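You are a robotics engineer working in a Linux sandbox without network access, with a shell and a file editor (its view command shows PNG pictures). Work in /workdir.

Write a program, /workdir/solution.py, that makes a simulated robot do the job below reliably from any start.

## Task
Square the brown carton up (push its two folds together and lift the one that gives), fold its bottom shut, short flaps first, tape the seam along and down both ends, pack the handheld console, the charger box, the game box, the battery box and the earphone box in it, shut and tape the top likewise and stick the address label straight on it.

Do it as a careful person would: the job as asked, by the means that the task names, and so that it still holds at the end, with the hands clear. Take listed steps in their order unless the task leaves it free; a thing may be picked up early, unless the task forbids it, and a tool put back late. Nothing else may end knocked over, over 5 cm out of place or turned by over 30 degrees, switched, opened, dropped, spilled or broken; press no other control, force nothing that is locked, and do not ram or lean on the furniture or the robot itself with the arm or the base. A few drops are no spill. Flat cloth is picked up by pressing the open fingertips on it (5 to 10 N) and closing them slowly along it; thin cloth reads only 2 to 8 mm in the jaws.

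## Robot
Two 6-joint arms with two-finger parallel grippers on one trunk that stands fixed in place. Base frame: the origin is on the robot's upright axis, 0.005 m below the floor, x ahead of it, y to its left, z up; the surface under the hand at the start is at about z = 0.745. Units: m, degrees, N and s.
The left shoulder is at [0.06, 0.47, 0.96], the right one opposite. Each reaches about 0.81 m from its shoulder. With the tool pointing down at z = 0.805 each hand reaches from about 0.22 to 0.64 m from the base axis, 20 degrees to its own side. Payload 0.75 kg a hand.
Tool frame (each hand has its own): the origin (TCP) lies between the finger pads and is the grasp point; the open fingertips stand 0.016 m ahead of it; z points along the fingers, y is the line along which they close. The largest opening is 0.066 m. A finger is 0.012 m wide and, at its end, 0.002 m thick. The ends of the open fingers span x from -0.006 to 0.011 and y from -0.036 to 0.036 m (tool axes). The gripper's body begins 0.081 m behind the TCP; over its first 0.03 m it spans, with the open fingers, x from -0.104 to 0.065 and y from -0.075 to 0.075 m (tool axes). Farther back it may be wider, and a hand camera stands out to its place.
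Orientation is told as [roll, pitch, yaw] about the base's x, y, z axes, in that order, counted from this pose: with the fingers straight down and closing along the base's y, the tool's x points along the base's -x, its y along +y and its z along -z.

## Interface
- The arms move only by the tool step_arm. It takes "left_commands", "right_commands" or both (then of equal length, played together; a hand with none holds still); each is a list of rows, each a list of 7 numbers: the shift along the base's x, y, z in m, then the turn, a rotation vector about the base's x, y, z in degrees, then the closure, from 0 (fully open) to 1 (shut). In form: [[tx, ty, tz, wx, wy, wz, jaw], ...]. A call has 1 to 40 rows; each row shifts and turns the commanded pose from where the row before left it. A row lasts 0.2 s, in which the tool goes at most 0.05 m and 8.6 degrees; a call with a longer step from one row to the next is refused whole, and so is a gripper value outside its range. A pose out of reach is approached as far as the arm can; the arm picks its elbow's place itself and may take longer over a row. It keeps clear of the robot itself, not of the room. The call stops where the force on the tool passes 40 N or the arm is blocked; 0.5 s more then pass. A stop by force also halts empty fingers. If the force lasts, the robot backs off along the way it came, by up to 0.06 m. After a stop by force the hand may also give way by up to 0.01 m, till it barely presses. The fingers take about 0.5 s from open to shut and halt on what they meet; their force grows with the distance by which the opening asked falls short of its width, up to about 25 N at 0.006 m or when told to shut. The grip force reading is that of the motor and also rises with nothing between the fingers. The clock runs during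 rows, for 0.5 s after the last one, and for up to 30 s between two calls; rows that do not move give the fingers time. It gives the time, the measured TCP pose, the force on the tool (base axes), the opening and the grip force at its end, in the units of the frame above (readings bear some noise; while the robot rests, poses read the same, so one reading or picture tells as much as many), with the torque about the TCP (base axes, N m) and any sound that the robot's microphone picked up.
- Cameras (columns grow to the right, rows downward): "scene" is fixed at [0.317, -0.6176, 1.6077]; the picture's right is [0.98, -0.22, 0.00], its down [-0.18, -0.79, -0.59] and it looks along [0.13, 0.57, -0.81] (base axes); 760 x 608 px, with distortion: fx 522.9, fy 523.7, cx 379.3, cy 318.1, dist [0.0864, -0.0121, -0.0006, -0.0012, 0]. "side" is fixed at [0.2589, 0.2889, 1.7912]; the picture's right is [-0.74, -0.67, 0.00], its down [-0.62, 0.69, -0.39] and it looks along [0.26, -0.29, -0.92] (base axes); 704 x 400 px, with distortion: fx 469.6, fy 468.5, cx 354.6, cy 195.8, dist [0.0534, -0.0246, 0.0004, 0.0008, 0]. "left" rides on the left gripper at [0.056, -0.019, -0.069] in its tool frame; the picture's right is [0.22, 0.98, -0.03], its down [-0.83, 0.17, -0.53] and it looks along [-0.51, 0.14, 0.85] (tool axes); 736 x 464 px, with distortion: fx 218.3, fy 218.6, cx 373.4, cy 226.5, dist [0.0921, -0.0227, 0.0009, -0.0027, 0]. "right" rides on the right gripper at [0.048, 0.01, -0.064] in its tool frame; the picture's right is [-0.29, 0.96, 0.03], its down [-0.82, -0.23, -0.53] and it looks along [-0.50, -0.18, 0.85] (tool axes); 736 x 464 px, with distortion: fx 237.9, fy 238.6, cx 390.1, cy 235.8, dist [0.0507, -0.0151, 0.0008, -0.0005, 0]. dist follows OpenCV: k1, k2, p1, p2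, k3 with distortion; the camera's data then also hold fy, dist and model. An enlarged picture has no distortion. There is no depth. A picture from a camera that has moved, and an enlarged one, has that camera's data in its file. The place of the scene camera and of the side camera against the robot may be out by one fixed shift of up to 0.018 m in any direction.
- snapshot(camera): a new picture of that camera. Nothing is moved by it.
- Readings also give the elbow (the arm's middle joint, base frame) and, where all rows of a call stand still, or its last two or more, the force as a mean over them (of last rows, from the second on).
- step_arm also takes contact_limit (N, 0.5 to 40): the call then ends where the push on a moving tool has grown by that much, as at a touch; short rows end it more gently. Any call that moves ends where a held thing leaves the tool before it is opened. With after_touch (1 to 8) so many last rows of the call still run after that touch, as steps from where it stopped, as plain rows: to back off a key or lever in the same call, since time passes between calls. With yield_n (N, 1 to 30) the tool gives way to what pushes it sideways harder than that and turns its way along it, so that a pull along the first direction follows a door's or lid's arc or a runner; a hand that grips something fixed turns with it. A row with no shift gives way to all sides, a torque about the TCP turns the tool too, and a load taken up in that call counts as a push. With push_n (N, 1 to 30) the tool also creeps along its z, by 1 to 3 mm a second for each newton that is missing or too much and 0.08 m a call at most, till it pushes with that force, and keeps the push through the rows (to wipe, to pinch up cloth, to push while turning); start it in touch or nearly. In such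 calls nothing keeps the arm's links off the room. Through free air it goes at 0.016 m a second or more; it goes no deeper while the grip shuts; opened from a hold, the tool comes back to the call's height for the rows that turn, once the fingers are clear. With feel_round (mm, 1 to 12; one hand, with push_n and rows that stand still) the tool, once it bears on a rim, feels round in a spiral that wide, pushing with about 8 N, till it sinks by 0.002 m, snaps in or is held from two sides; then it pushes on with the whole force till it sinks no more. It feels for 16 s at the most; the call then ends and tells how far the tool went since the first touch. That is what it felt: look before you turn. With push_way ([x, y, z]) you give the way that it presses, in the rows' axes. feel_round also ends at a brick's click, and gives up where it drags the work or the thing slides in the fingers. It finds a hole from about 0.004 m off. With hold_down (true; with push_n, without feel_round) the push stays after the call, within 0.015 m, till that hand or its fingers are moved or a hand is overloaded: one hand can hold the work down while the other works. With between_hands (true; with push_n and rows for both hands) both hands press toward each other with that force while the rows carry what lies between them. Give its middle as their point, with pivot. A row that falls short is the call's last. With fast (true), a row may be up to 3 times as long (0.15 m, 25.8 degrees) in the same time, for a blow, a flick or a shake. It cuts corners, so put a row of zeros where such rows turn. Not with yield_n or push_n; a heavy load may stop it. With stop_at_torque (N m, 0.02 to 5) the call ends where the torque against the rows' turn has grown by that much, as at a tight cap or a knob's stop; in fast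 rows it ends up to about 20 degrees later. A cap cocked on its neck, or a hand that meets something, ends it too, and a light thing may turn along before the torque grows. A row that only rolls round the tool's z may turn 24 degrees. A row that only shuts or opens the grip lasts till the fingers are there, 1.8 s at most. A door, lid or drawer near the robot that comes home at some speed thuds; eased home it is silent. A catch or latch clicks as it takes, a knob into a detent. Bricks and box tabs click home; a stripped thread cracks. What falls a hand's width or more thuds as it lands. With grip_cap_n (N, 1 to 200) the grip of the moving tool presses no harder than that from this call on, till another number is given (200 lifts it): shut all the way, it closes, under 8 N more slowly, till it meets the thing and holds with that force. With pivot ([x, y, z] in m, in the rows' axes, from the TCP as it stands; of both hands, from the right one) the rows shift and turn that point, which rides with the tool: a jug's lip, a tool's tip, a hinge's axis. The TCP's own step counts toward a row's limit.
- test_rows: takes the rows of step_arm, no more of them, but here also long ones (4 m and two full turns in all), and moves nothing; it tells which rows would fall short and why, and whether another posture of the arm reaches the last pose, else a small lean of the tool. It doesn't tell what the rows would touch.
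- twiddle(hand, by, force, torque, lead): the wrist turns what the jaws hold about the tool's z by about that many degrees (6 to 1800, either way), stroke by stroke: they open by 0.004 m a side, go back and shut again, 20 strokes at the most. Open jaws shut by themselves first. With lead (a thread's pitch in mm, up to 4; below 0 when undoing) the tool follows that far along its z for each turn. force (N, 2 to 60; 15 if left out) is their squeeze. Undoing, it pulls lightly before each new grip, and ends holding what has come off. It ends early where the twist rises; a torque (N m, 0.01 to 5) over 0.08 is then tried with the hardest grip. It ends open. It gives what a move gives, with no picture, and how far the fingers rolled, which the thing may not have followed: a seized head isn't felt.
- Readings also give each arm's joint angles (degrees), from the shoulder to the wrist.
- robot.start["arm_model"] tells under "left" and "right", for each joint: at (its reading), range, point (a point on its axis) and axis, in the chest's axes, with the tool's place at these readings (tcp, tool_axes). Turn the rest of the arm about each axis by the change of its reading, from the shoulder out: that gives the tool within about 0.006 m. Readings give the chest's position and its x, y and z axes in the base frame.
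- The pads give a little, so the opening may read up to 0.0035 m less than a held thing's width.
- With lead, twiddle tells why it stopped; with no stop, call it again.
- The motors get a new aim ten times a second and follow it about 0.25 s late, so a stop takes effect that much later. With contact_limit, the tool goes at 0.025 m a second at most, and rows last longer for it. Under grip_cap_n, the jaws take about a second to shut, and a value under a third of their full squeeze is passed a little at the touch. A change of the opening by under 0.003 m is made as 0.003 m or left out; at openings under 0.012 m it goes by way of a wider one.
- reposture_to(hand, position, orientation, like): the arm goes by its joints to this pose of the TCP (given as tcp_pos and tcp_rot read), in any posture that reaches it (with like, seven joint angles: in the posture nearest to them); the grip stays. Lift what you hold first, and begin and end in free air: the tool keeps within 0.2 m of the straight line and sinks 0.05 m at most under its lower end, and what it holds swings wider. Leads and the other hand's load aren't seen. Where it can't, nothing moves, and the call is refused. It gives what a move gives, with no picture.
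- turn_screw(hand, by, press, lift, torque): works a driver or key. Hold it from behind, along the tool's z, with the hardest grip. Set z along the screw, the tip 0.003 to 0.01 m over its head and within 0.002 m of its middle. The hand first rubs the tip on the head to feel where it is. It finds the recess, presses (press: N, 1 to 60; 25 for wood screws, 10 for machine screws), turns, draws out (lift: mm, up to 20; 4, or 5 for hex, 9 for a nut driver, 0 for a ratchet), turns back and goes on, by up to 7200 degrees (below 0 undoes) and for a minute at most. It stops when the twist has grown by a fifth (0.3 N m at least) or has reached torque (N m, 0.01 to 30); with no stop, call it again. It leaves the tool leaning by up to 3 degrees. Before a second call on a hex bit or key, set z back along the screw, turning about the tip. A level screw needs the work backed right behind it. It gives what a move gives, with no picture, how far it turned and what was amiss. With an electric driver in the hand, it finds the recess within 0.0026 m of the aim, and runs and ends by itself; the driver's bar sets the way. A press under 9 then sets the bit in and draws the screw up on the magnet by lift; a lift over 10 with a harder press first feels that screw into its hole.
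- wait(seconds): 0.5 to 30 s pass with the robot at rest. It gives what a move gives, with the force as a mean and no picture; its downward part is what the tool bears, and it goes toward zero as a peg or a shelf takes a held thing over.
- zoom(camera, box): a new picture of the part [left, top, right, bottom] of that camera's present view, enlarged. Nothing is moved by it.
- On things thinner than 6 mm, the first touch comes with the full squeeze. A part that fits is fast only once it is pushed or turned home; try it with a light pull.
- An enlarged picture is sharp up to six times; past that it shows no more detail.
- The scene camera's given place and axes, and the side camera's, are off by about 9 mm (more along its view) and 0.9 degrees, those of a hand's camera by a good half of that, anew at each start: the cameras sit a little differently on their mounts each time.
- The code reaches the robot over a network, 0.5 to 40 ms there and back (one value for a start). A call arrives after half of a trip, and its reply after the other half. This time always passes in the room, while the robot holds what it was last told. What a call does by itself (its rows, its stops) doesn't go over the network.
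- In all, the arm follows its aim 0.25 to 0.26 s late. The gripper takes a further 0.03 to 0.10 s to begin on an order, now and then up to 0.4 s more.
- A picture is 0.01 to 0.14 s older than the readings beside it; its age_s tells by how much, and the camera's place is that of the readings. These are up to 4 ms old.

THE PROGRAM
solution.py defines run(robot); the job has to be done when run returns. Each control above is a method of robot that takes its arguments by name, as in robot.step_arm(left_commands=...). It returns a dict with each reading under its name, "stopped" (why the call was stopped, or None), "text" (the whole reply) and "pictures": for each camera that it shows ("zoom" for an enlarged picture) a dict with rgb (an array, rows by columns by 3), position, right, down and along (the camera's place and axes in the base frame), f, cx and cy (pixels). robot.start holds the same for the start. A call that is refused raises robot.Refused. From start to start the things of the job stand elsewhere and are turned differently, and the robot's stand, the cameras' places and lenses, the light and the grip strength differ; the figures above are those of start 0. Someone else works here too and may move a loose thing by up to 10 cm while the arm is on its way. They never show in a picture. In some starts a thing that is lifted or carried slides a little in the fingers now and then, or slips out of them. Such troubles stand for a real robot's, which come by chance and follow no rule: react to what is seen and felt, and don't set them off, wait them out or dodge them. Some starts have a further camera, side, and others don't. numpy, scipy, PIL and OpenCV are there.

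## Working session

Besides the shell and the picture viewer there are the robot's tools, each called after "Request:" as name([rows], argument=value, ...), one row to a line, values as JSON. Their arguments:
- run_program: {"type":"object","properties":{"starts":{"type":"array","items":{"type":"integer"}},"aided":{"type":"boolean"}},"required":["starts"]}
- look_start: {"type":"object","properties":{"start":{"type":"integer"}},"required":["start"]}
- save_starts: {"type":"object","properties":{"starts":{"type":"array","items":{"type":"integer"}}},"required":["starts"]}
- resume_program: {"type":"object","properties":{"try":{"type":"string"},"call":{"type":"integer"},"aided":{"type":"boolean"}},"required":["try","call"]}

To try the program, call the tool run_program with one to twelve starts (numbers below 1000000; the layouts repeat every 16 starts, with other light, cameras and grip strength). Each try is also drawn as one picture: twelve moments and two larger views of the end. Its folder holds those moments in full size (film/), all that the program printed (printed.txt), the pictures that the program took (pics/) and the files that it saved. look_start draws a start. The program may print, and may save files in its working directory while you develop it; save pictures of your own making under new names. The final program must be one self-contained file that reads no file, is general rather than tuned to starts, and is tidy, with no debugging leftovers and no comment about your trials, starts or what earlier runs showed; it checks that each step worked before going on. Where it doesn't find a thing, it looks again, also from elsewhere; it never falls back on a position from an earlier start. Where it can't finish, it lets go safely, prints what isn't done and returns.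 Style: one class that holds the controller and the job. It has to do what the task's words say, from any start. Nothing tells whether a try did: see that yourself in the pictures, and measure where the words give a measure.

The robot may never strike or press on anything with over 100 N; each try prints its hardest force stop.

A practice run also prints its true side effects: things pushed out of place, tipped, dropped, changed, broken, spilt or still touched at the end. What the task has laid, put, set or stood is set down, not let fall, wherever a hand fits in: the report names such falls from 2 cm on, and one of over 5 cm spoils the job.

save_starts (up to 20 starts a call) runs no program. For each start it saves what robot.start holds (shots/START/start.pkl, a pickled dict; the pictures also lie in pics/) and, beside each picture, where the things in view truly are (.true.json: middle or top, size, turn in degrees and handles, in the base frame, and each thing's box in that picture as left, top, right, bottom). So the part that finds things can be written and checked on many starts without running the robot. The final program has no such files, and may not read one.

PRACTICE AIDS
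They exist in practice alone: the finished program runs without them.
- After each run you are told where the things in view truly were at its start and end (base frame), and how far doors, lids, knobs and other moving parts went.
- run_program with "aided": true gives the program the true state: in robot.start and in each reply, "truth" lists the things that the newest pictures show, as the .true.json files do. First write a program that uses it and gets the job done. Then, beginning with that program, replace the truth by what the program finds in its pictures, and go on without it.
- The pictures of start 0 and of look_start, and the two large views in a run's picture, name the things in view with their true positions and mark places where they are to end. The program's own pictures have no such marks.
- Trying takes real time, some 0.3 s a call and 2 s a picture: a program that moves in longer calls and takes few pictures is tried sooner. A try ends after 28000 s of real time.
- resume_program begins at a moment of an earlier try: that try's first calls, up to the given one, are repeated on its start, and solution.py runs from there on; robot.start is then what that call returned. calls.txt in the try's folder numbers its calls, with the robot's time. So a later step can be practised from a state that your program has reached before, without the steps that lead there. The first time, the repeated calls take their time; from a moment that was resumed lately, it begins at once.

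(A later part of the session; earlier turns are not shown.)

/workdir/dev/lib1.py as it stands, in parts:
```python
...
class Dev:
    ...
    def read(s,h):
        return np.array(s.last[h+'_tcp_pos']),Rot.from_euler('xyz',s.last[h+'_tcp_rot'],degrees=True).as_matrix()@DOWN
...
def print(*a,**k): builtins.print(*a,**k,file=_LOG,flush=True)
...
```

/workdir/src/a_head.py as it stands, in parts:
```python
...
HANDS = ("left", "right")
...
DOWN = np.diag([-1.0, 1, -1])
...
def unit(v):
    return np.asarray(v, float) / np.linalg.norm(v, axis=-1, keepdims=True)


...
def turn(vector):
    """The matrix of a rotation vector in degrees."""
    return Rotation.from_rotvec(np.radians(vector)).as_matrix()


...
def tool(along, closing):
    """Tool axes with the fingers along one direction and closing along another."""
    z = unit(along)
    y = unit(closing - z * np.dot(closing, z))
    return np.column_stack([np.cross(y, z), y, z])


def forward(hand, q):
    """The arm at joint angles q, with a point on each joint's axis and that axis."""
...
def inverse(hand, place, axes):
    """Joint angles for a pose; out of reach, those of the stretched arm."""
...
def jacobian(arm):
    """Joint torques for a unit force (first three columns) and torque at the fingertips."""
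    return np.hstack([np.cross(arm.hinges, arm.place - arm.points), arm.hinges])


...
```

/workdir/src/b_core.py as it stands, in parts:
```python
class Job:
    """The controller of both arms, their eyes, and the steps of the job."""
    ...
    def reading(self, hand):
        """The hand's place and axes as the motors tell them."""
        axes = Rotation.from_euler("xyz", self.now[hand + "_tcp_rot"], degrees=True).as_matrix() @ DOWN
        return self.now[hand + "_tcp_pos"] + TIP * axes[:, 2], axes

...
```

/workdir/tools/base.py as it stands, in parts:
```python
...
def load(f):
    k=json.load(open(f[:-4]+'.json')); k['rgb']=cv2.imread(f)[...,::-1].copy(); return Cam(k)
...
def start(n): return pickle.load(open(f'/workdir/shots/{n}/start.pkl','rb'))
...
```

View /workdir/tmp/m.png

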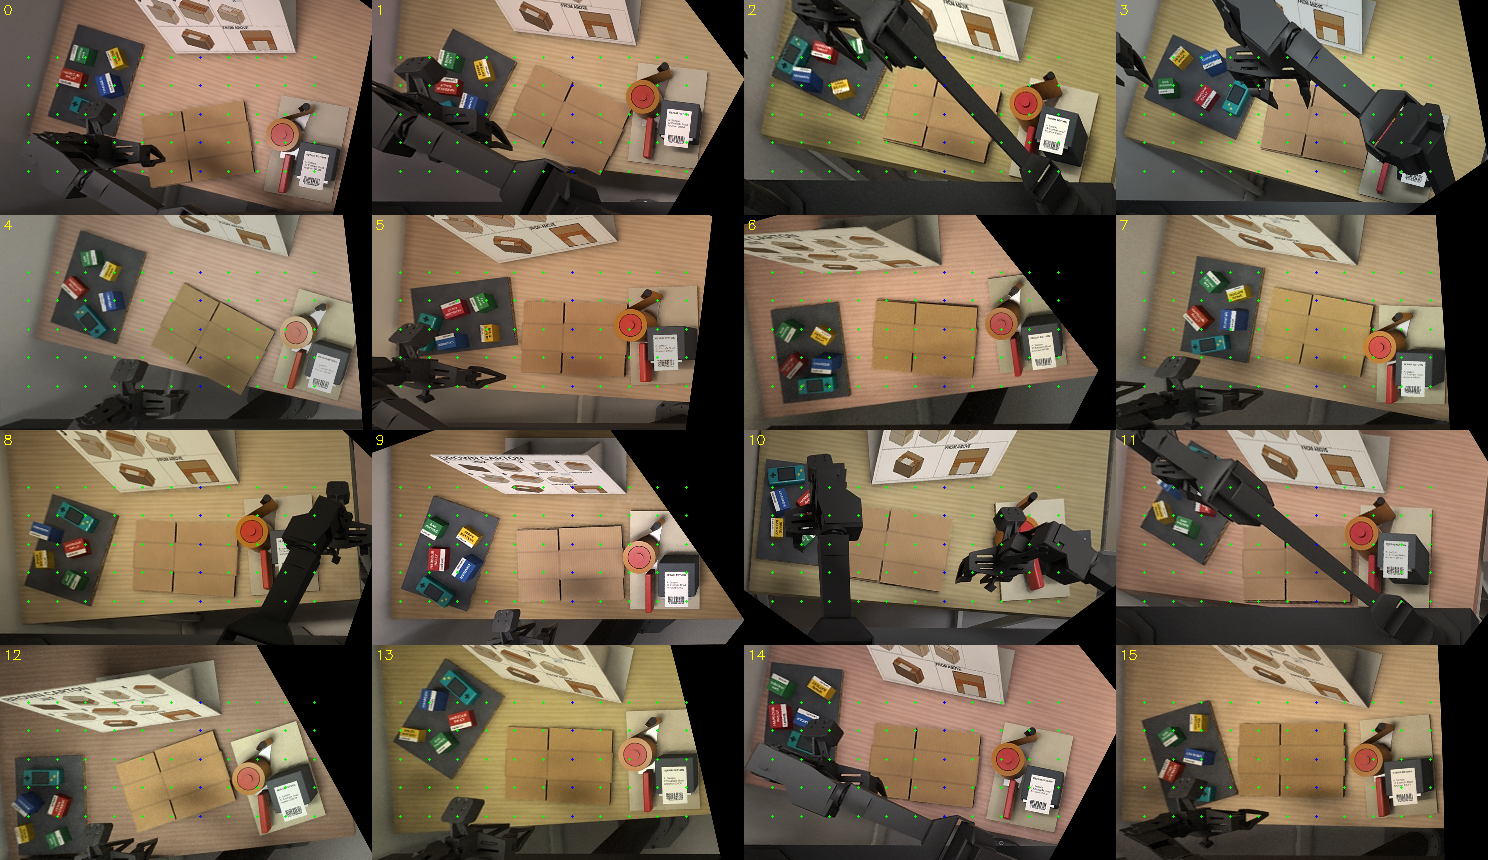

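```bash
cd /workdir
cat > tmp/st.py <<'E'
import pickle,glob
exec(open('/workdir/src/a_head.py').read()+open('/workdir/src/b_core.py').read()); np.set_printoptions(precision=2,suppress=True,linewidth=200)
class R: pass
for n in sorted(int(f.split('/')[-1]) for f in glob.glob('/workdir/shots/*')):
    r=R(); r.start=pickle.load(open(f'/workdir/shots/{n}/start.pkl','rb')); j=Job(r); o=[]
    for h in HANDS:
        p,A=j.reading(h); k=r.start['pictures'][h]; o+=[p,(k['position']-p)@A,k['along']@A,int(k['f'])]
    print(n,*o,np.array(r.start['pictures']['scene']['position']))
E
python3 tmp/st.py
```

```text
0 [0.33 0.26 1.08] [ 0.06 -0.02 -0.09] [-0.51  0.14  0.85] 218 [ 0.35 -0.02  0.95] [ 0.05  0.01 -0.08] [-0.5  -0.18  0.85] 237 [ 0.32 -0.62  1.61]
1 [0.41 0.3  1.01] [ 0.05 -0.01 -0.08] [-0.64  0.17  0.75] 195 [ 0.29 -0.02  1.01] [ 0.05  0.02 -0.09] [-0.63 -0.12  0.77] 258 [ 0.14 -0.54  1.55]
2 [0.39 0.37 0.97] [ 0.05 -0.01 -0.08] [-0.54  0.15  0.83] 215 [ 0.35 -0.04  0.98] [ 0.05  0.01 -0.09] [-0.53 -0.16  0.83] 281 [-0.64 -0.94  1.8 ]
3 [0.42 0.35 0.97] [ 0.05 -0.02 -0.08] [-0.55  0.11  0.83] 175 [ 0.35 -0.06  1.02] [ 0.05  0.02 -0.08] [-0.6  -0.09  0.79] 245 [-0.06 -0.3   1.59]
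4 [0.35 0.28 1.05] [ 0.04 -0.02 -0.08] [-0.56  0.12  0.82] 310 [ 0.34 -0.09  0.95] [ 0.05  0.02 -0.08] [-0.63 -0.15  0.76] 264 [ 0.58 -0.65  1.62]
5 [0.36 0.31 1.01] [ 0.05 -0.01 -0.08] [-0.53  0.12  0.84] 244 [ 0.35 -0.04  0.98] [ 0.05  0.02 -0.09] [-0.57 -0.2   0.8 ] 204 [ 0.39 -0.99  1.68]
6 [0.35 0.46 0.97] [ 0.05 -0.01 -0.08] [-0.5   0.19  0.84] 255 [0.29 0.04 0.94] [ 0.05  0.01 -0.08] [-0.59 -0.14  0.79] 227 [ 0.89 -0.47  1.51]
7 [0.37 0.26 0.98] [ 0.05 -0.02 -0.08] [-0.62  0.22  0.75] 236 [ 0.35 -0.05  0.97] [ 0.05  0.01 -0.08] [-0.58 -0.1   0.81] 273 [ 0.55 -0.97  1.7 ]
8 [0.33 0.41 1.05] [ 0.05 -0.01 -0.08] [-0.62  0.21  0.76] 203 [ 0.41 -0.57  0.94] [ 0.05  0.02 -0.08] [-0.58 -0.12  0.81] 269 [ 0.18 -0.69  1.6 ]
9 [0.33 0.34 1.06] [ 0.05 -0.01 -0.09] [-0.61  0.16  0.78] 236 [ 0.35 -0.03  0.94] [ 0.06  0.01 -0.09] [-0.54 -0.1   0.84] 284 [ 0.89 -0.63  1.88]
10 [0.33 0.47 1.01] [ 0.05 -0.02 -0.08] [-0.6   0.12  0.79] 273 [0.29 0.04 0.94] [ 0.05  0.02 -0.08] [-0.56 -0.11  0.82] 203 [0.01 0.56 1.67]
11 [0.29 0.34 1.06] [ 0.05 -0.02 -0.08] [-0.52  0.1   0.85] 229 [ 0.35 -0.04  0.96] [ 0.05  0.01 -0.08] [-0.64 -0.18  0.75] 227 [-0.44 -1.04  1.83]
12 [0.34 0.47 1.01] [ 0.06 -0.02 -0.08] [-0.53  0.2   0.83] 239 [0.35 0.02 0.94] [ 0.04  0.02 -0.08] [-0.54 -0.17  0.83] 274 [ 0.84 -0.73  1.8 ]
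13 [0.36 0.43 1.07] [ 0.05 -0.01 -0.08] [-0.59  0.22  0.78] 264 [0.35 0.   0.94] [ 0.05  0.01 -0.08] [-0.58 -0.08  0.81] 298 [ 0.65 -0.57  1.57]
14 [0.38 0.46 1.03] [ 0.04 -0.01 -0.08] [-0.61  0.09  0.78] 223 [0.29 0.01 1.02] [ 0.05  0.01 -0.08] [-0.55 -0.13  0.83] 217 [ 0.17 -0.45  1.66]
15 [0.37 0.46 1.07] [ 0.05 -0.02 -0.08] [-0.52  0.21  0.83] 222 [ 0.35 -0.01  0.94] [ 0.05  0.02 -0.09] [-0.56 -0.2   0.8 ] 202 [ 0.52 -0.88  1.74]
16 [0.36 0.26 1.01] [ 0.05 -0.01 -0.08] [-0.52  0.19  0.83] 182 [ 0.35 -0.06  0.95] [ 0.05  0.01 -0.08] [-0.55 -0.21  0.81] 169 [ 0.23 -0.79  1.36]
25 [0.45 0.4  1.02] [ 0.05 -0.02 -0.08] [-0.52  0.17  0.83] 180 [ 0.35 -0.02  0.94] [ 0.05  0.02 -0.08] [-0.52 -0.19  0.83] 234 [ 0.89 -0.5   1.48]
32 [0.34 0.25 1.07] [ 0.04 -0.01 -0.08] [-0.62  0.17  0.77] 280 [ 0.35 -0.06  0.95] [ 0.05  0.01 -0.08] [-0.58 -0.15  0.8 ] 209 [-0.45 -0.94  1.99]
41 [0.39 0.43 1.03] [ 0.05 -0.02 -0.08] [-0.59  0.15  0.79] 233 [ 0.4  -0.6   0.93] [ 0.05  0.01 -0.08] [-0.55 -0.14  0.82] 271 [-0.06 -0.76  1.97]
50 [0.44 0.41 1.02] [ 0.05 -0.02 -0.08] [-0.57  0.16  0.81] 244 [ 0.35 -0.05  0.97] [ 0.05  0.02 -0.09] [-0.65 -0.11  0.75] 296 [0.89 0.41 1.7 ]
57 [0.33 0.4  0.99] [ 0.05 -0.01 -0.08] [-0.63  0.21  0.75] 191 [ 0.4  -0.6   0.93] [ 0.05  0.02 -0.08] [-0.6  -0.19  0.78] 226 [ 0.14 -0.79  1.54]
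67 [0.33 0.26 1.08] [ 0.05 -0.01 -0.08] [-0.55  0.16  0.82] 200 [ 0.35 -0.04  0.95] [ 0.05  0.02 -0.08] [-0.61 -0.21  0.77] 216 [ 0.74 -0.61  1.52]
73 [0.34 0.3  1.03] [ 0.05 -0.02 -0.09] [-0.52  0.09  0.85] 218 [ 0.35 -0.03  0.94] [ 0.05  0.02 -0.08] [-0.54 -0.11  0.84] 201 [ 0.24 -0.73  1.37]
84 [0.46 0.35 1.  ] [ 0.05 -0.02 -0.08] [-0.62  0.14  0.77] 233 [ 0.29 -0.04  1.02] [ 0.05  0.01 -0.09] [-0.56 -0.11  0.82] 211 [ 0.14 -0.59  1.58]
101 [0.4  0.35 1.07] [ 0.05 -0.02 -0.08] [-0.52  0.15  0.84] 285 [ 0.35 -0.06  1.  ] [ 0.05  0.02 -0.09] [-0.64 -0.12  0.76] 210 [ 0.47 -0.63  1.57]
118 [0.35 0.46 0.99] [ 0.05 -0.02 -0.08] [-0.6   0.16  0.79] 193 [0.29 0.04 0.94] [ 0.05  0.01 -0.08] [-0.53 -0.14  0.84] 279 [-0.18 -0.97  2.04]
135 [0.33 0.31 0.99] [ 0.05 -0.01 -0.08] [-0.54  0.16  0.83] 291 [ 0.34 -0.08  0.98] [ 0.05  0.01 -0.08] [-0.6  -0.23  0.77] 282 [0.3  0.5  1.65]
```

```bash
cd /workdir && cat > tmp/sv.py <<'E'
exec(open('/workdir/src/a_head.py').read()); np.set_printoptions(precision=2,suppress=True,linewidth=200)
rng=np.random.default_rng(0); h='right'
BODY=np.array([[0,.04,0],[0,-.04,0],[.065,0,-.1],[-.113,0,-.11],[-.113,0,-.155],[0,.076,-.1],[0,-.076,-.1]])
cp=np.array([.05,.015,-.082]); ca=unit([-.58,-.15,.8]); CA=tool(ca,Y)
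LM=np.vstack([np.array([.8,.04,.86])+rng.uniform(-.2,.2,(50,1))*Y+rng.uniform(-.13,.13,(50,1))*unit([.6,0,.8]),np.array([.5,.42,.77])+rng.uniform(-.1,.1,(10,3))*[1,1,.1],np.array([.38,-.38,.82])+rng.uniform(-.05,.05,(10,3))*[1,1,0]])
def bear(q,x,L):
    a=forward(h,q+x[:6]); return unit(L-a.place-a.axes@(cp+x[6:9]/1e3))@(a.axes@turn(x[9:])@CA)
C=[]
while len(C)<500:
    q=np.round(rng.uniform([-15,-30,50,-120,25,-160],[85,55,140,120,105,160])/5)*5; a=forward(h,q); B=a.place+BODY@a.axes.T
    if B[:,0].min()>.17 and B[:,0].max()<.6 and B[:,1].max()<-.08 and a.wrist[1]<-.14 and a.place[1]>-.5 and B[:,2].min()>.91 and a.place[2]<1.15 and a.wrist[2]>.98 and a.axes[2,2]<-.05 and unit([.8,.04,.87]-a.place)@a.axes@ca>np.cos(np.radians(35)): C.append(q)
def info(q):
    x=np.zeros(12); b=bear(q,x,LM); vis=(np.abs(b[:,0]/b[:,2])<.75)&(np.abs(b[:,1]/b[:,2])<1.2)&(b[:,2]>0)&(b[:,0]/b[:,2]>-.3)
    J=np.zeros((len(LM),3,12+3*len(LM)))
    for k in range(12): J[:,:,k]=(bear(q,np.eye(12)[k]*.01,LM)-b)/.01
    for k in range(3):
        d=(bear(q,x,LM+np.eye(3)[k]*1e-5)-b)/.01
        for i in range(len(LM)): J[i,:,12+3*i+k]=d[i]
    J=J[vis].reshape(-1,J.shape[2])/.006; return (J.T@J).astype(np.float32)
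I=[info(q) for q in C]; P0=np.diag(np.r_[np.array([1.5,.3,.3,3,3,3,5,5,5,.4,.4,.4])**-2.,np.full(3*len(LM),1e-4)])
W=[jacobian(forward(h,np.array(q))) for q in [[42,51,68,-7,66,-44],[29,15,109,77,50,-110],[80,24,63,-40,58,35],[20,25,110,0,40,0],[60,10,90,60,40,-100]]]
G=sum(j[:,:3]@j[:,:3].T+.12**2*j[:,3:]@j[:,3:].T for j in W)*17.45**2/5
def cost(M): return np.sqrt(np.trace(np.linalg.solve(M,np.eye(len(M))[:,:6])[:6]@G))
S=list(range(12)); print(cost(P0+sum(I[i] for i in S)))
for it in range(2):
    for k in range(12):
        M=P0+sum(I[i] for n,i in enumerate(S) if n!=k); S[k]=min((i for i in range(len(C)) if i not in S[:k]+S[k+1:]),key=lambda i:cost(M+I[i]))
    print(cost(P0+sum(I[i] for i in S)))
Q=[C[i] for i in S]; q0=inverse(h,np.array([.35,-.25,1.0]),DOWN)
def tour(o): return np.abs(np.diff([q0]+[Q[i] for i in o]+[q0],axis=0)).max(1).sum()
best=list(range(12))
for r in range(30):
    o=list(rng.permutation(12))
    for _ in range(800):
        a,b=sorted(rng.integers(0,13,2)); n=o[:a]+o[a:b][::-1]+o[b:]
        if tour(n)<tour(o): o=n
    if tour(o)<tour(best): best=o
print(tour(best)/38); print([tuple(int(v) for v in Q[i]) for i in best])
for i in best: print(Q[i],forward(h,Q[i]).place)
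E
python3 tmp/sv.py
```

```text
6.7680092131184795
6.6283090770840305
6.626928359963422
24.736842105263158
[(75, -10, 110, -45, 65, 40), (60, 5, 135, -115, 40, 105), (80, 10, 135, -80, 85, 20), (40, 20, 100, -80, 40, -40), (80, -5, 120, -85, 60, -130), (0, -25, 140, 45, 25, -150), (-15, 0, 110, 70, 60, -110), (-10, 15, 60, 30, 95, -125), (25, 25, 95, 95, 30, -60), (-15, -30, 130, 65, 95, -5), (25, 20, 80, 70, 45, 75), (-5, -25, 135, 105, 45, 125)]
[ 75. -10. 110. -45.  65.  40.] [ 0.29 -0.15  1.06]
[  60.    5.  135. -115.   40.  105.] [ 0.38 -0.16  0.93]
[ 80.  10. 135. -80.  85.  20.] [ 0.31 -0.25  0.96]
[ 40.  20. 100. -80.  40. -40.] [ 0.57 -0.22  0.97]
[  80.   -5.  120.  -85.   60. -130.] [ 0.31 -0.11  1.08]
[   0.  -25.  140.   45.   25. -150.] [ 0.41 -0.41  0.99]
[ -15.    0.  110.   70.   60. -110.] [ 0.51 -0.41  1.06]
[ -10.   15.   60.   30.   95. -125.] [ 0.53 -0.44  1.13]
[ 25.  25.  95.  95.  30. -60.] [ 0.56 -0.12  0.97]
[-15. -30. 130.  65.  95.  -5.] [ 0.27 -0.32  1.11]
[25. 20. 80. 70. 45. 75.] [ 0.54 -0.09  1.09]
[ -5. -25. 135. 105.  45. 125.] [ 0.44 -0.36  1.14]
```

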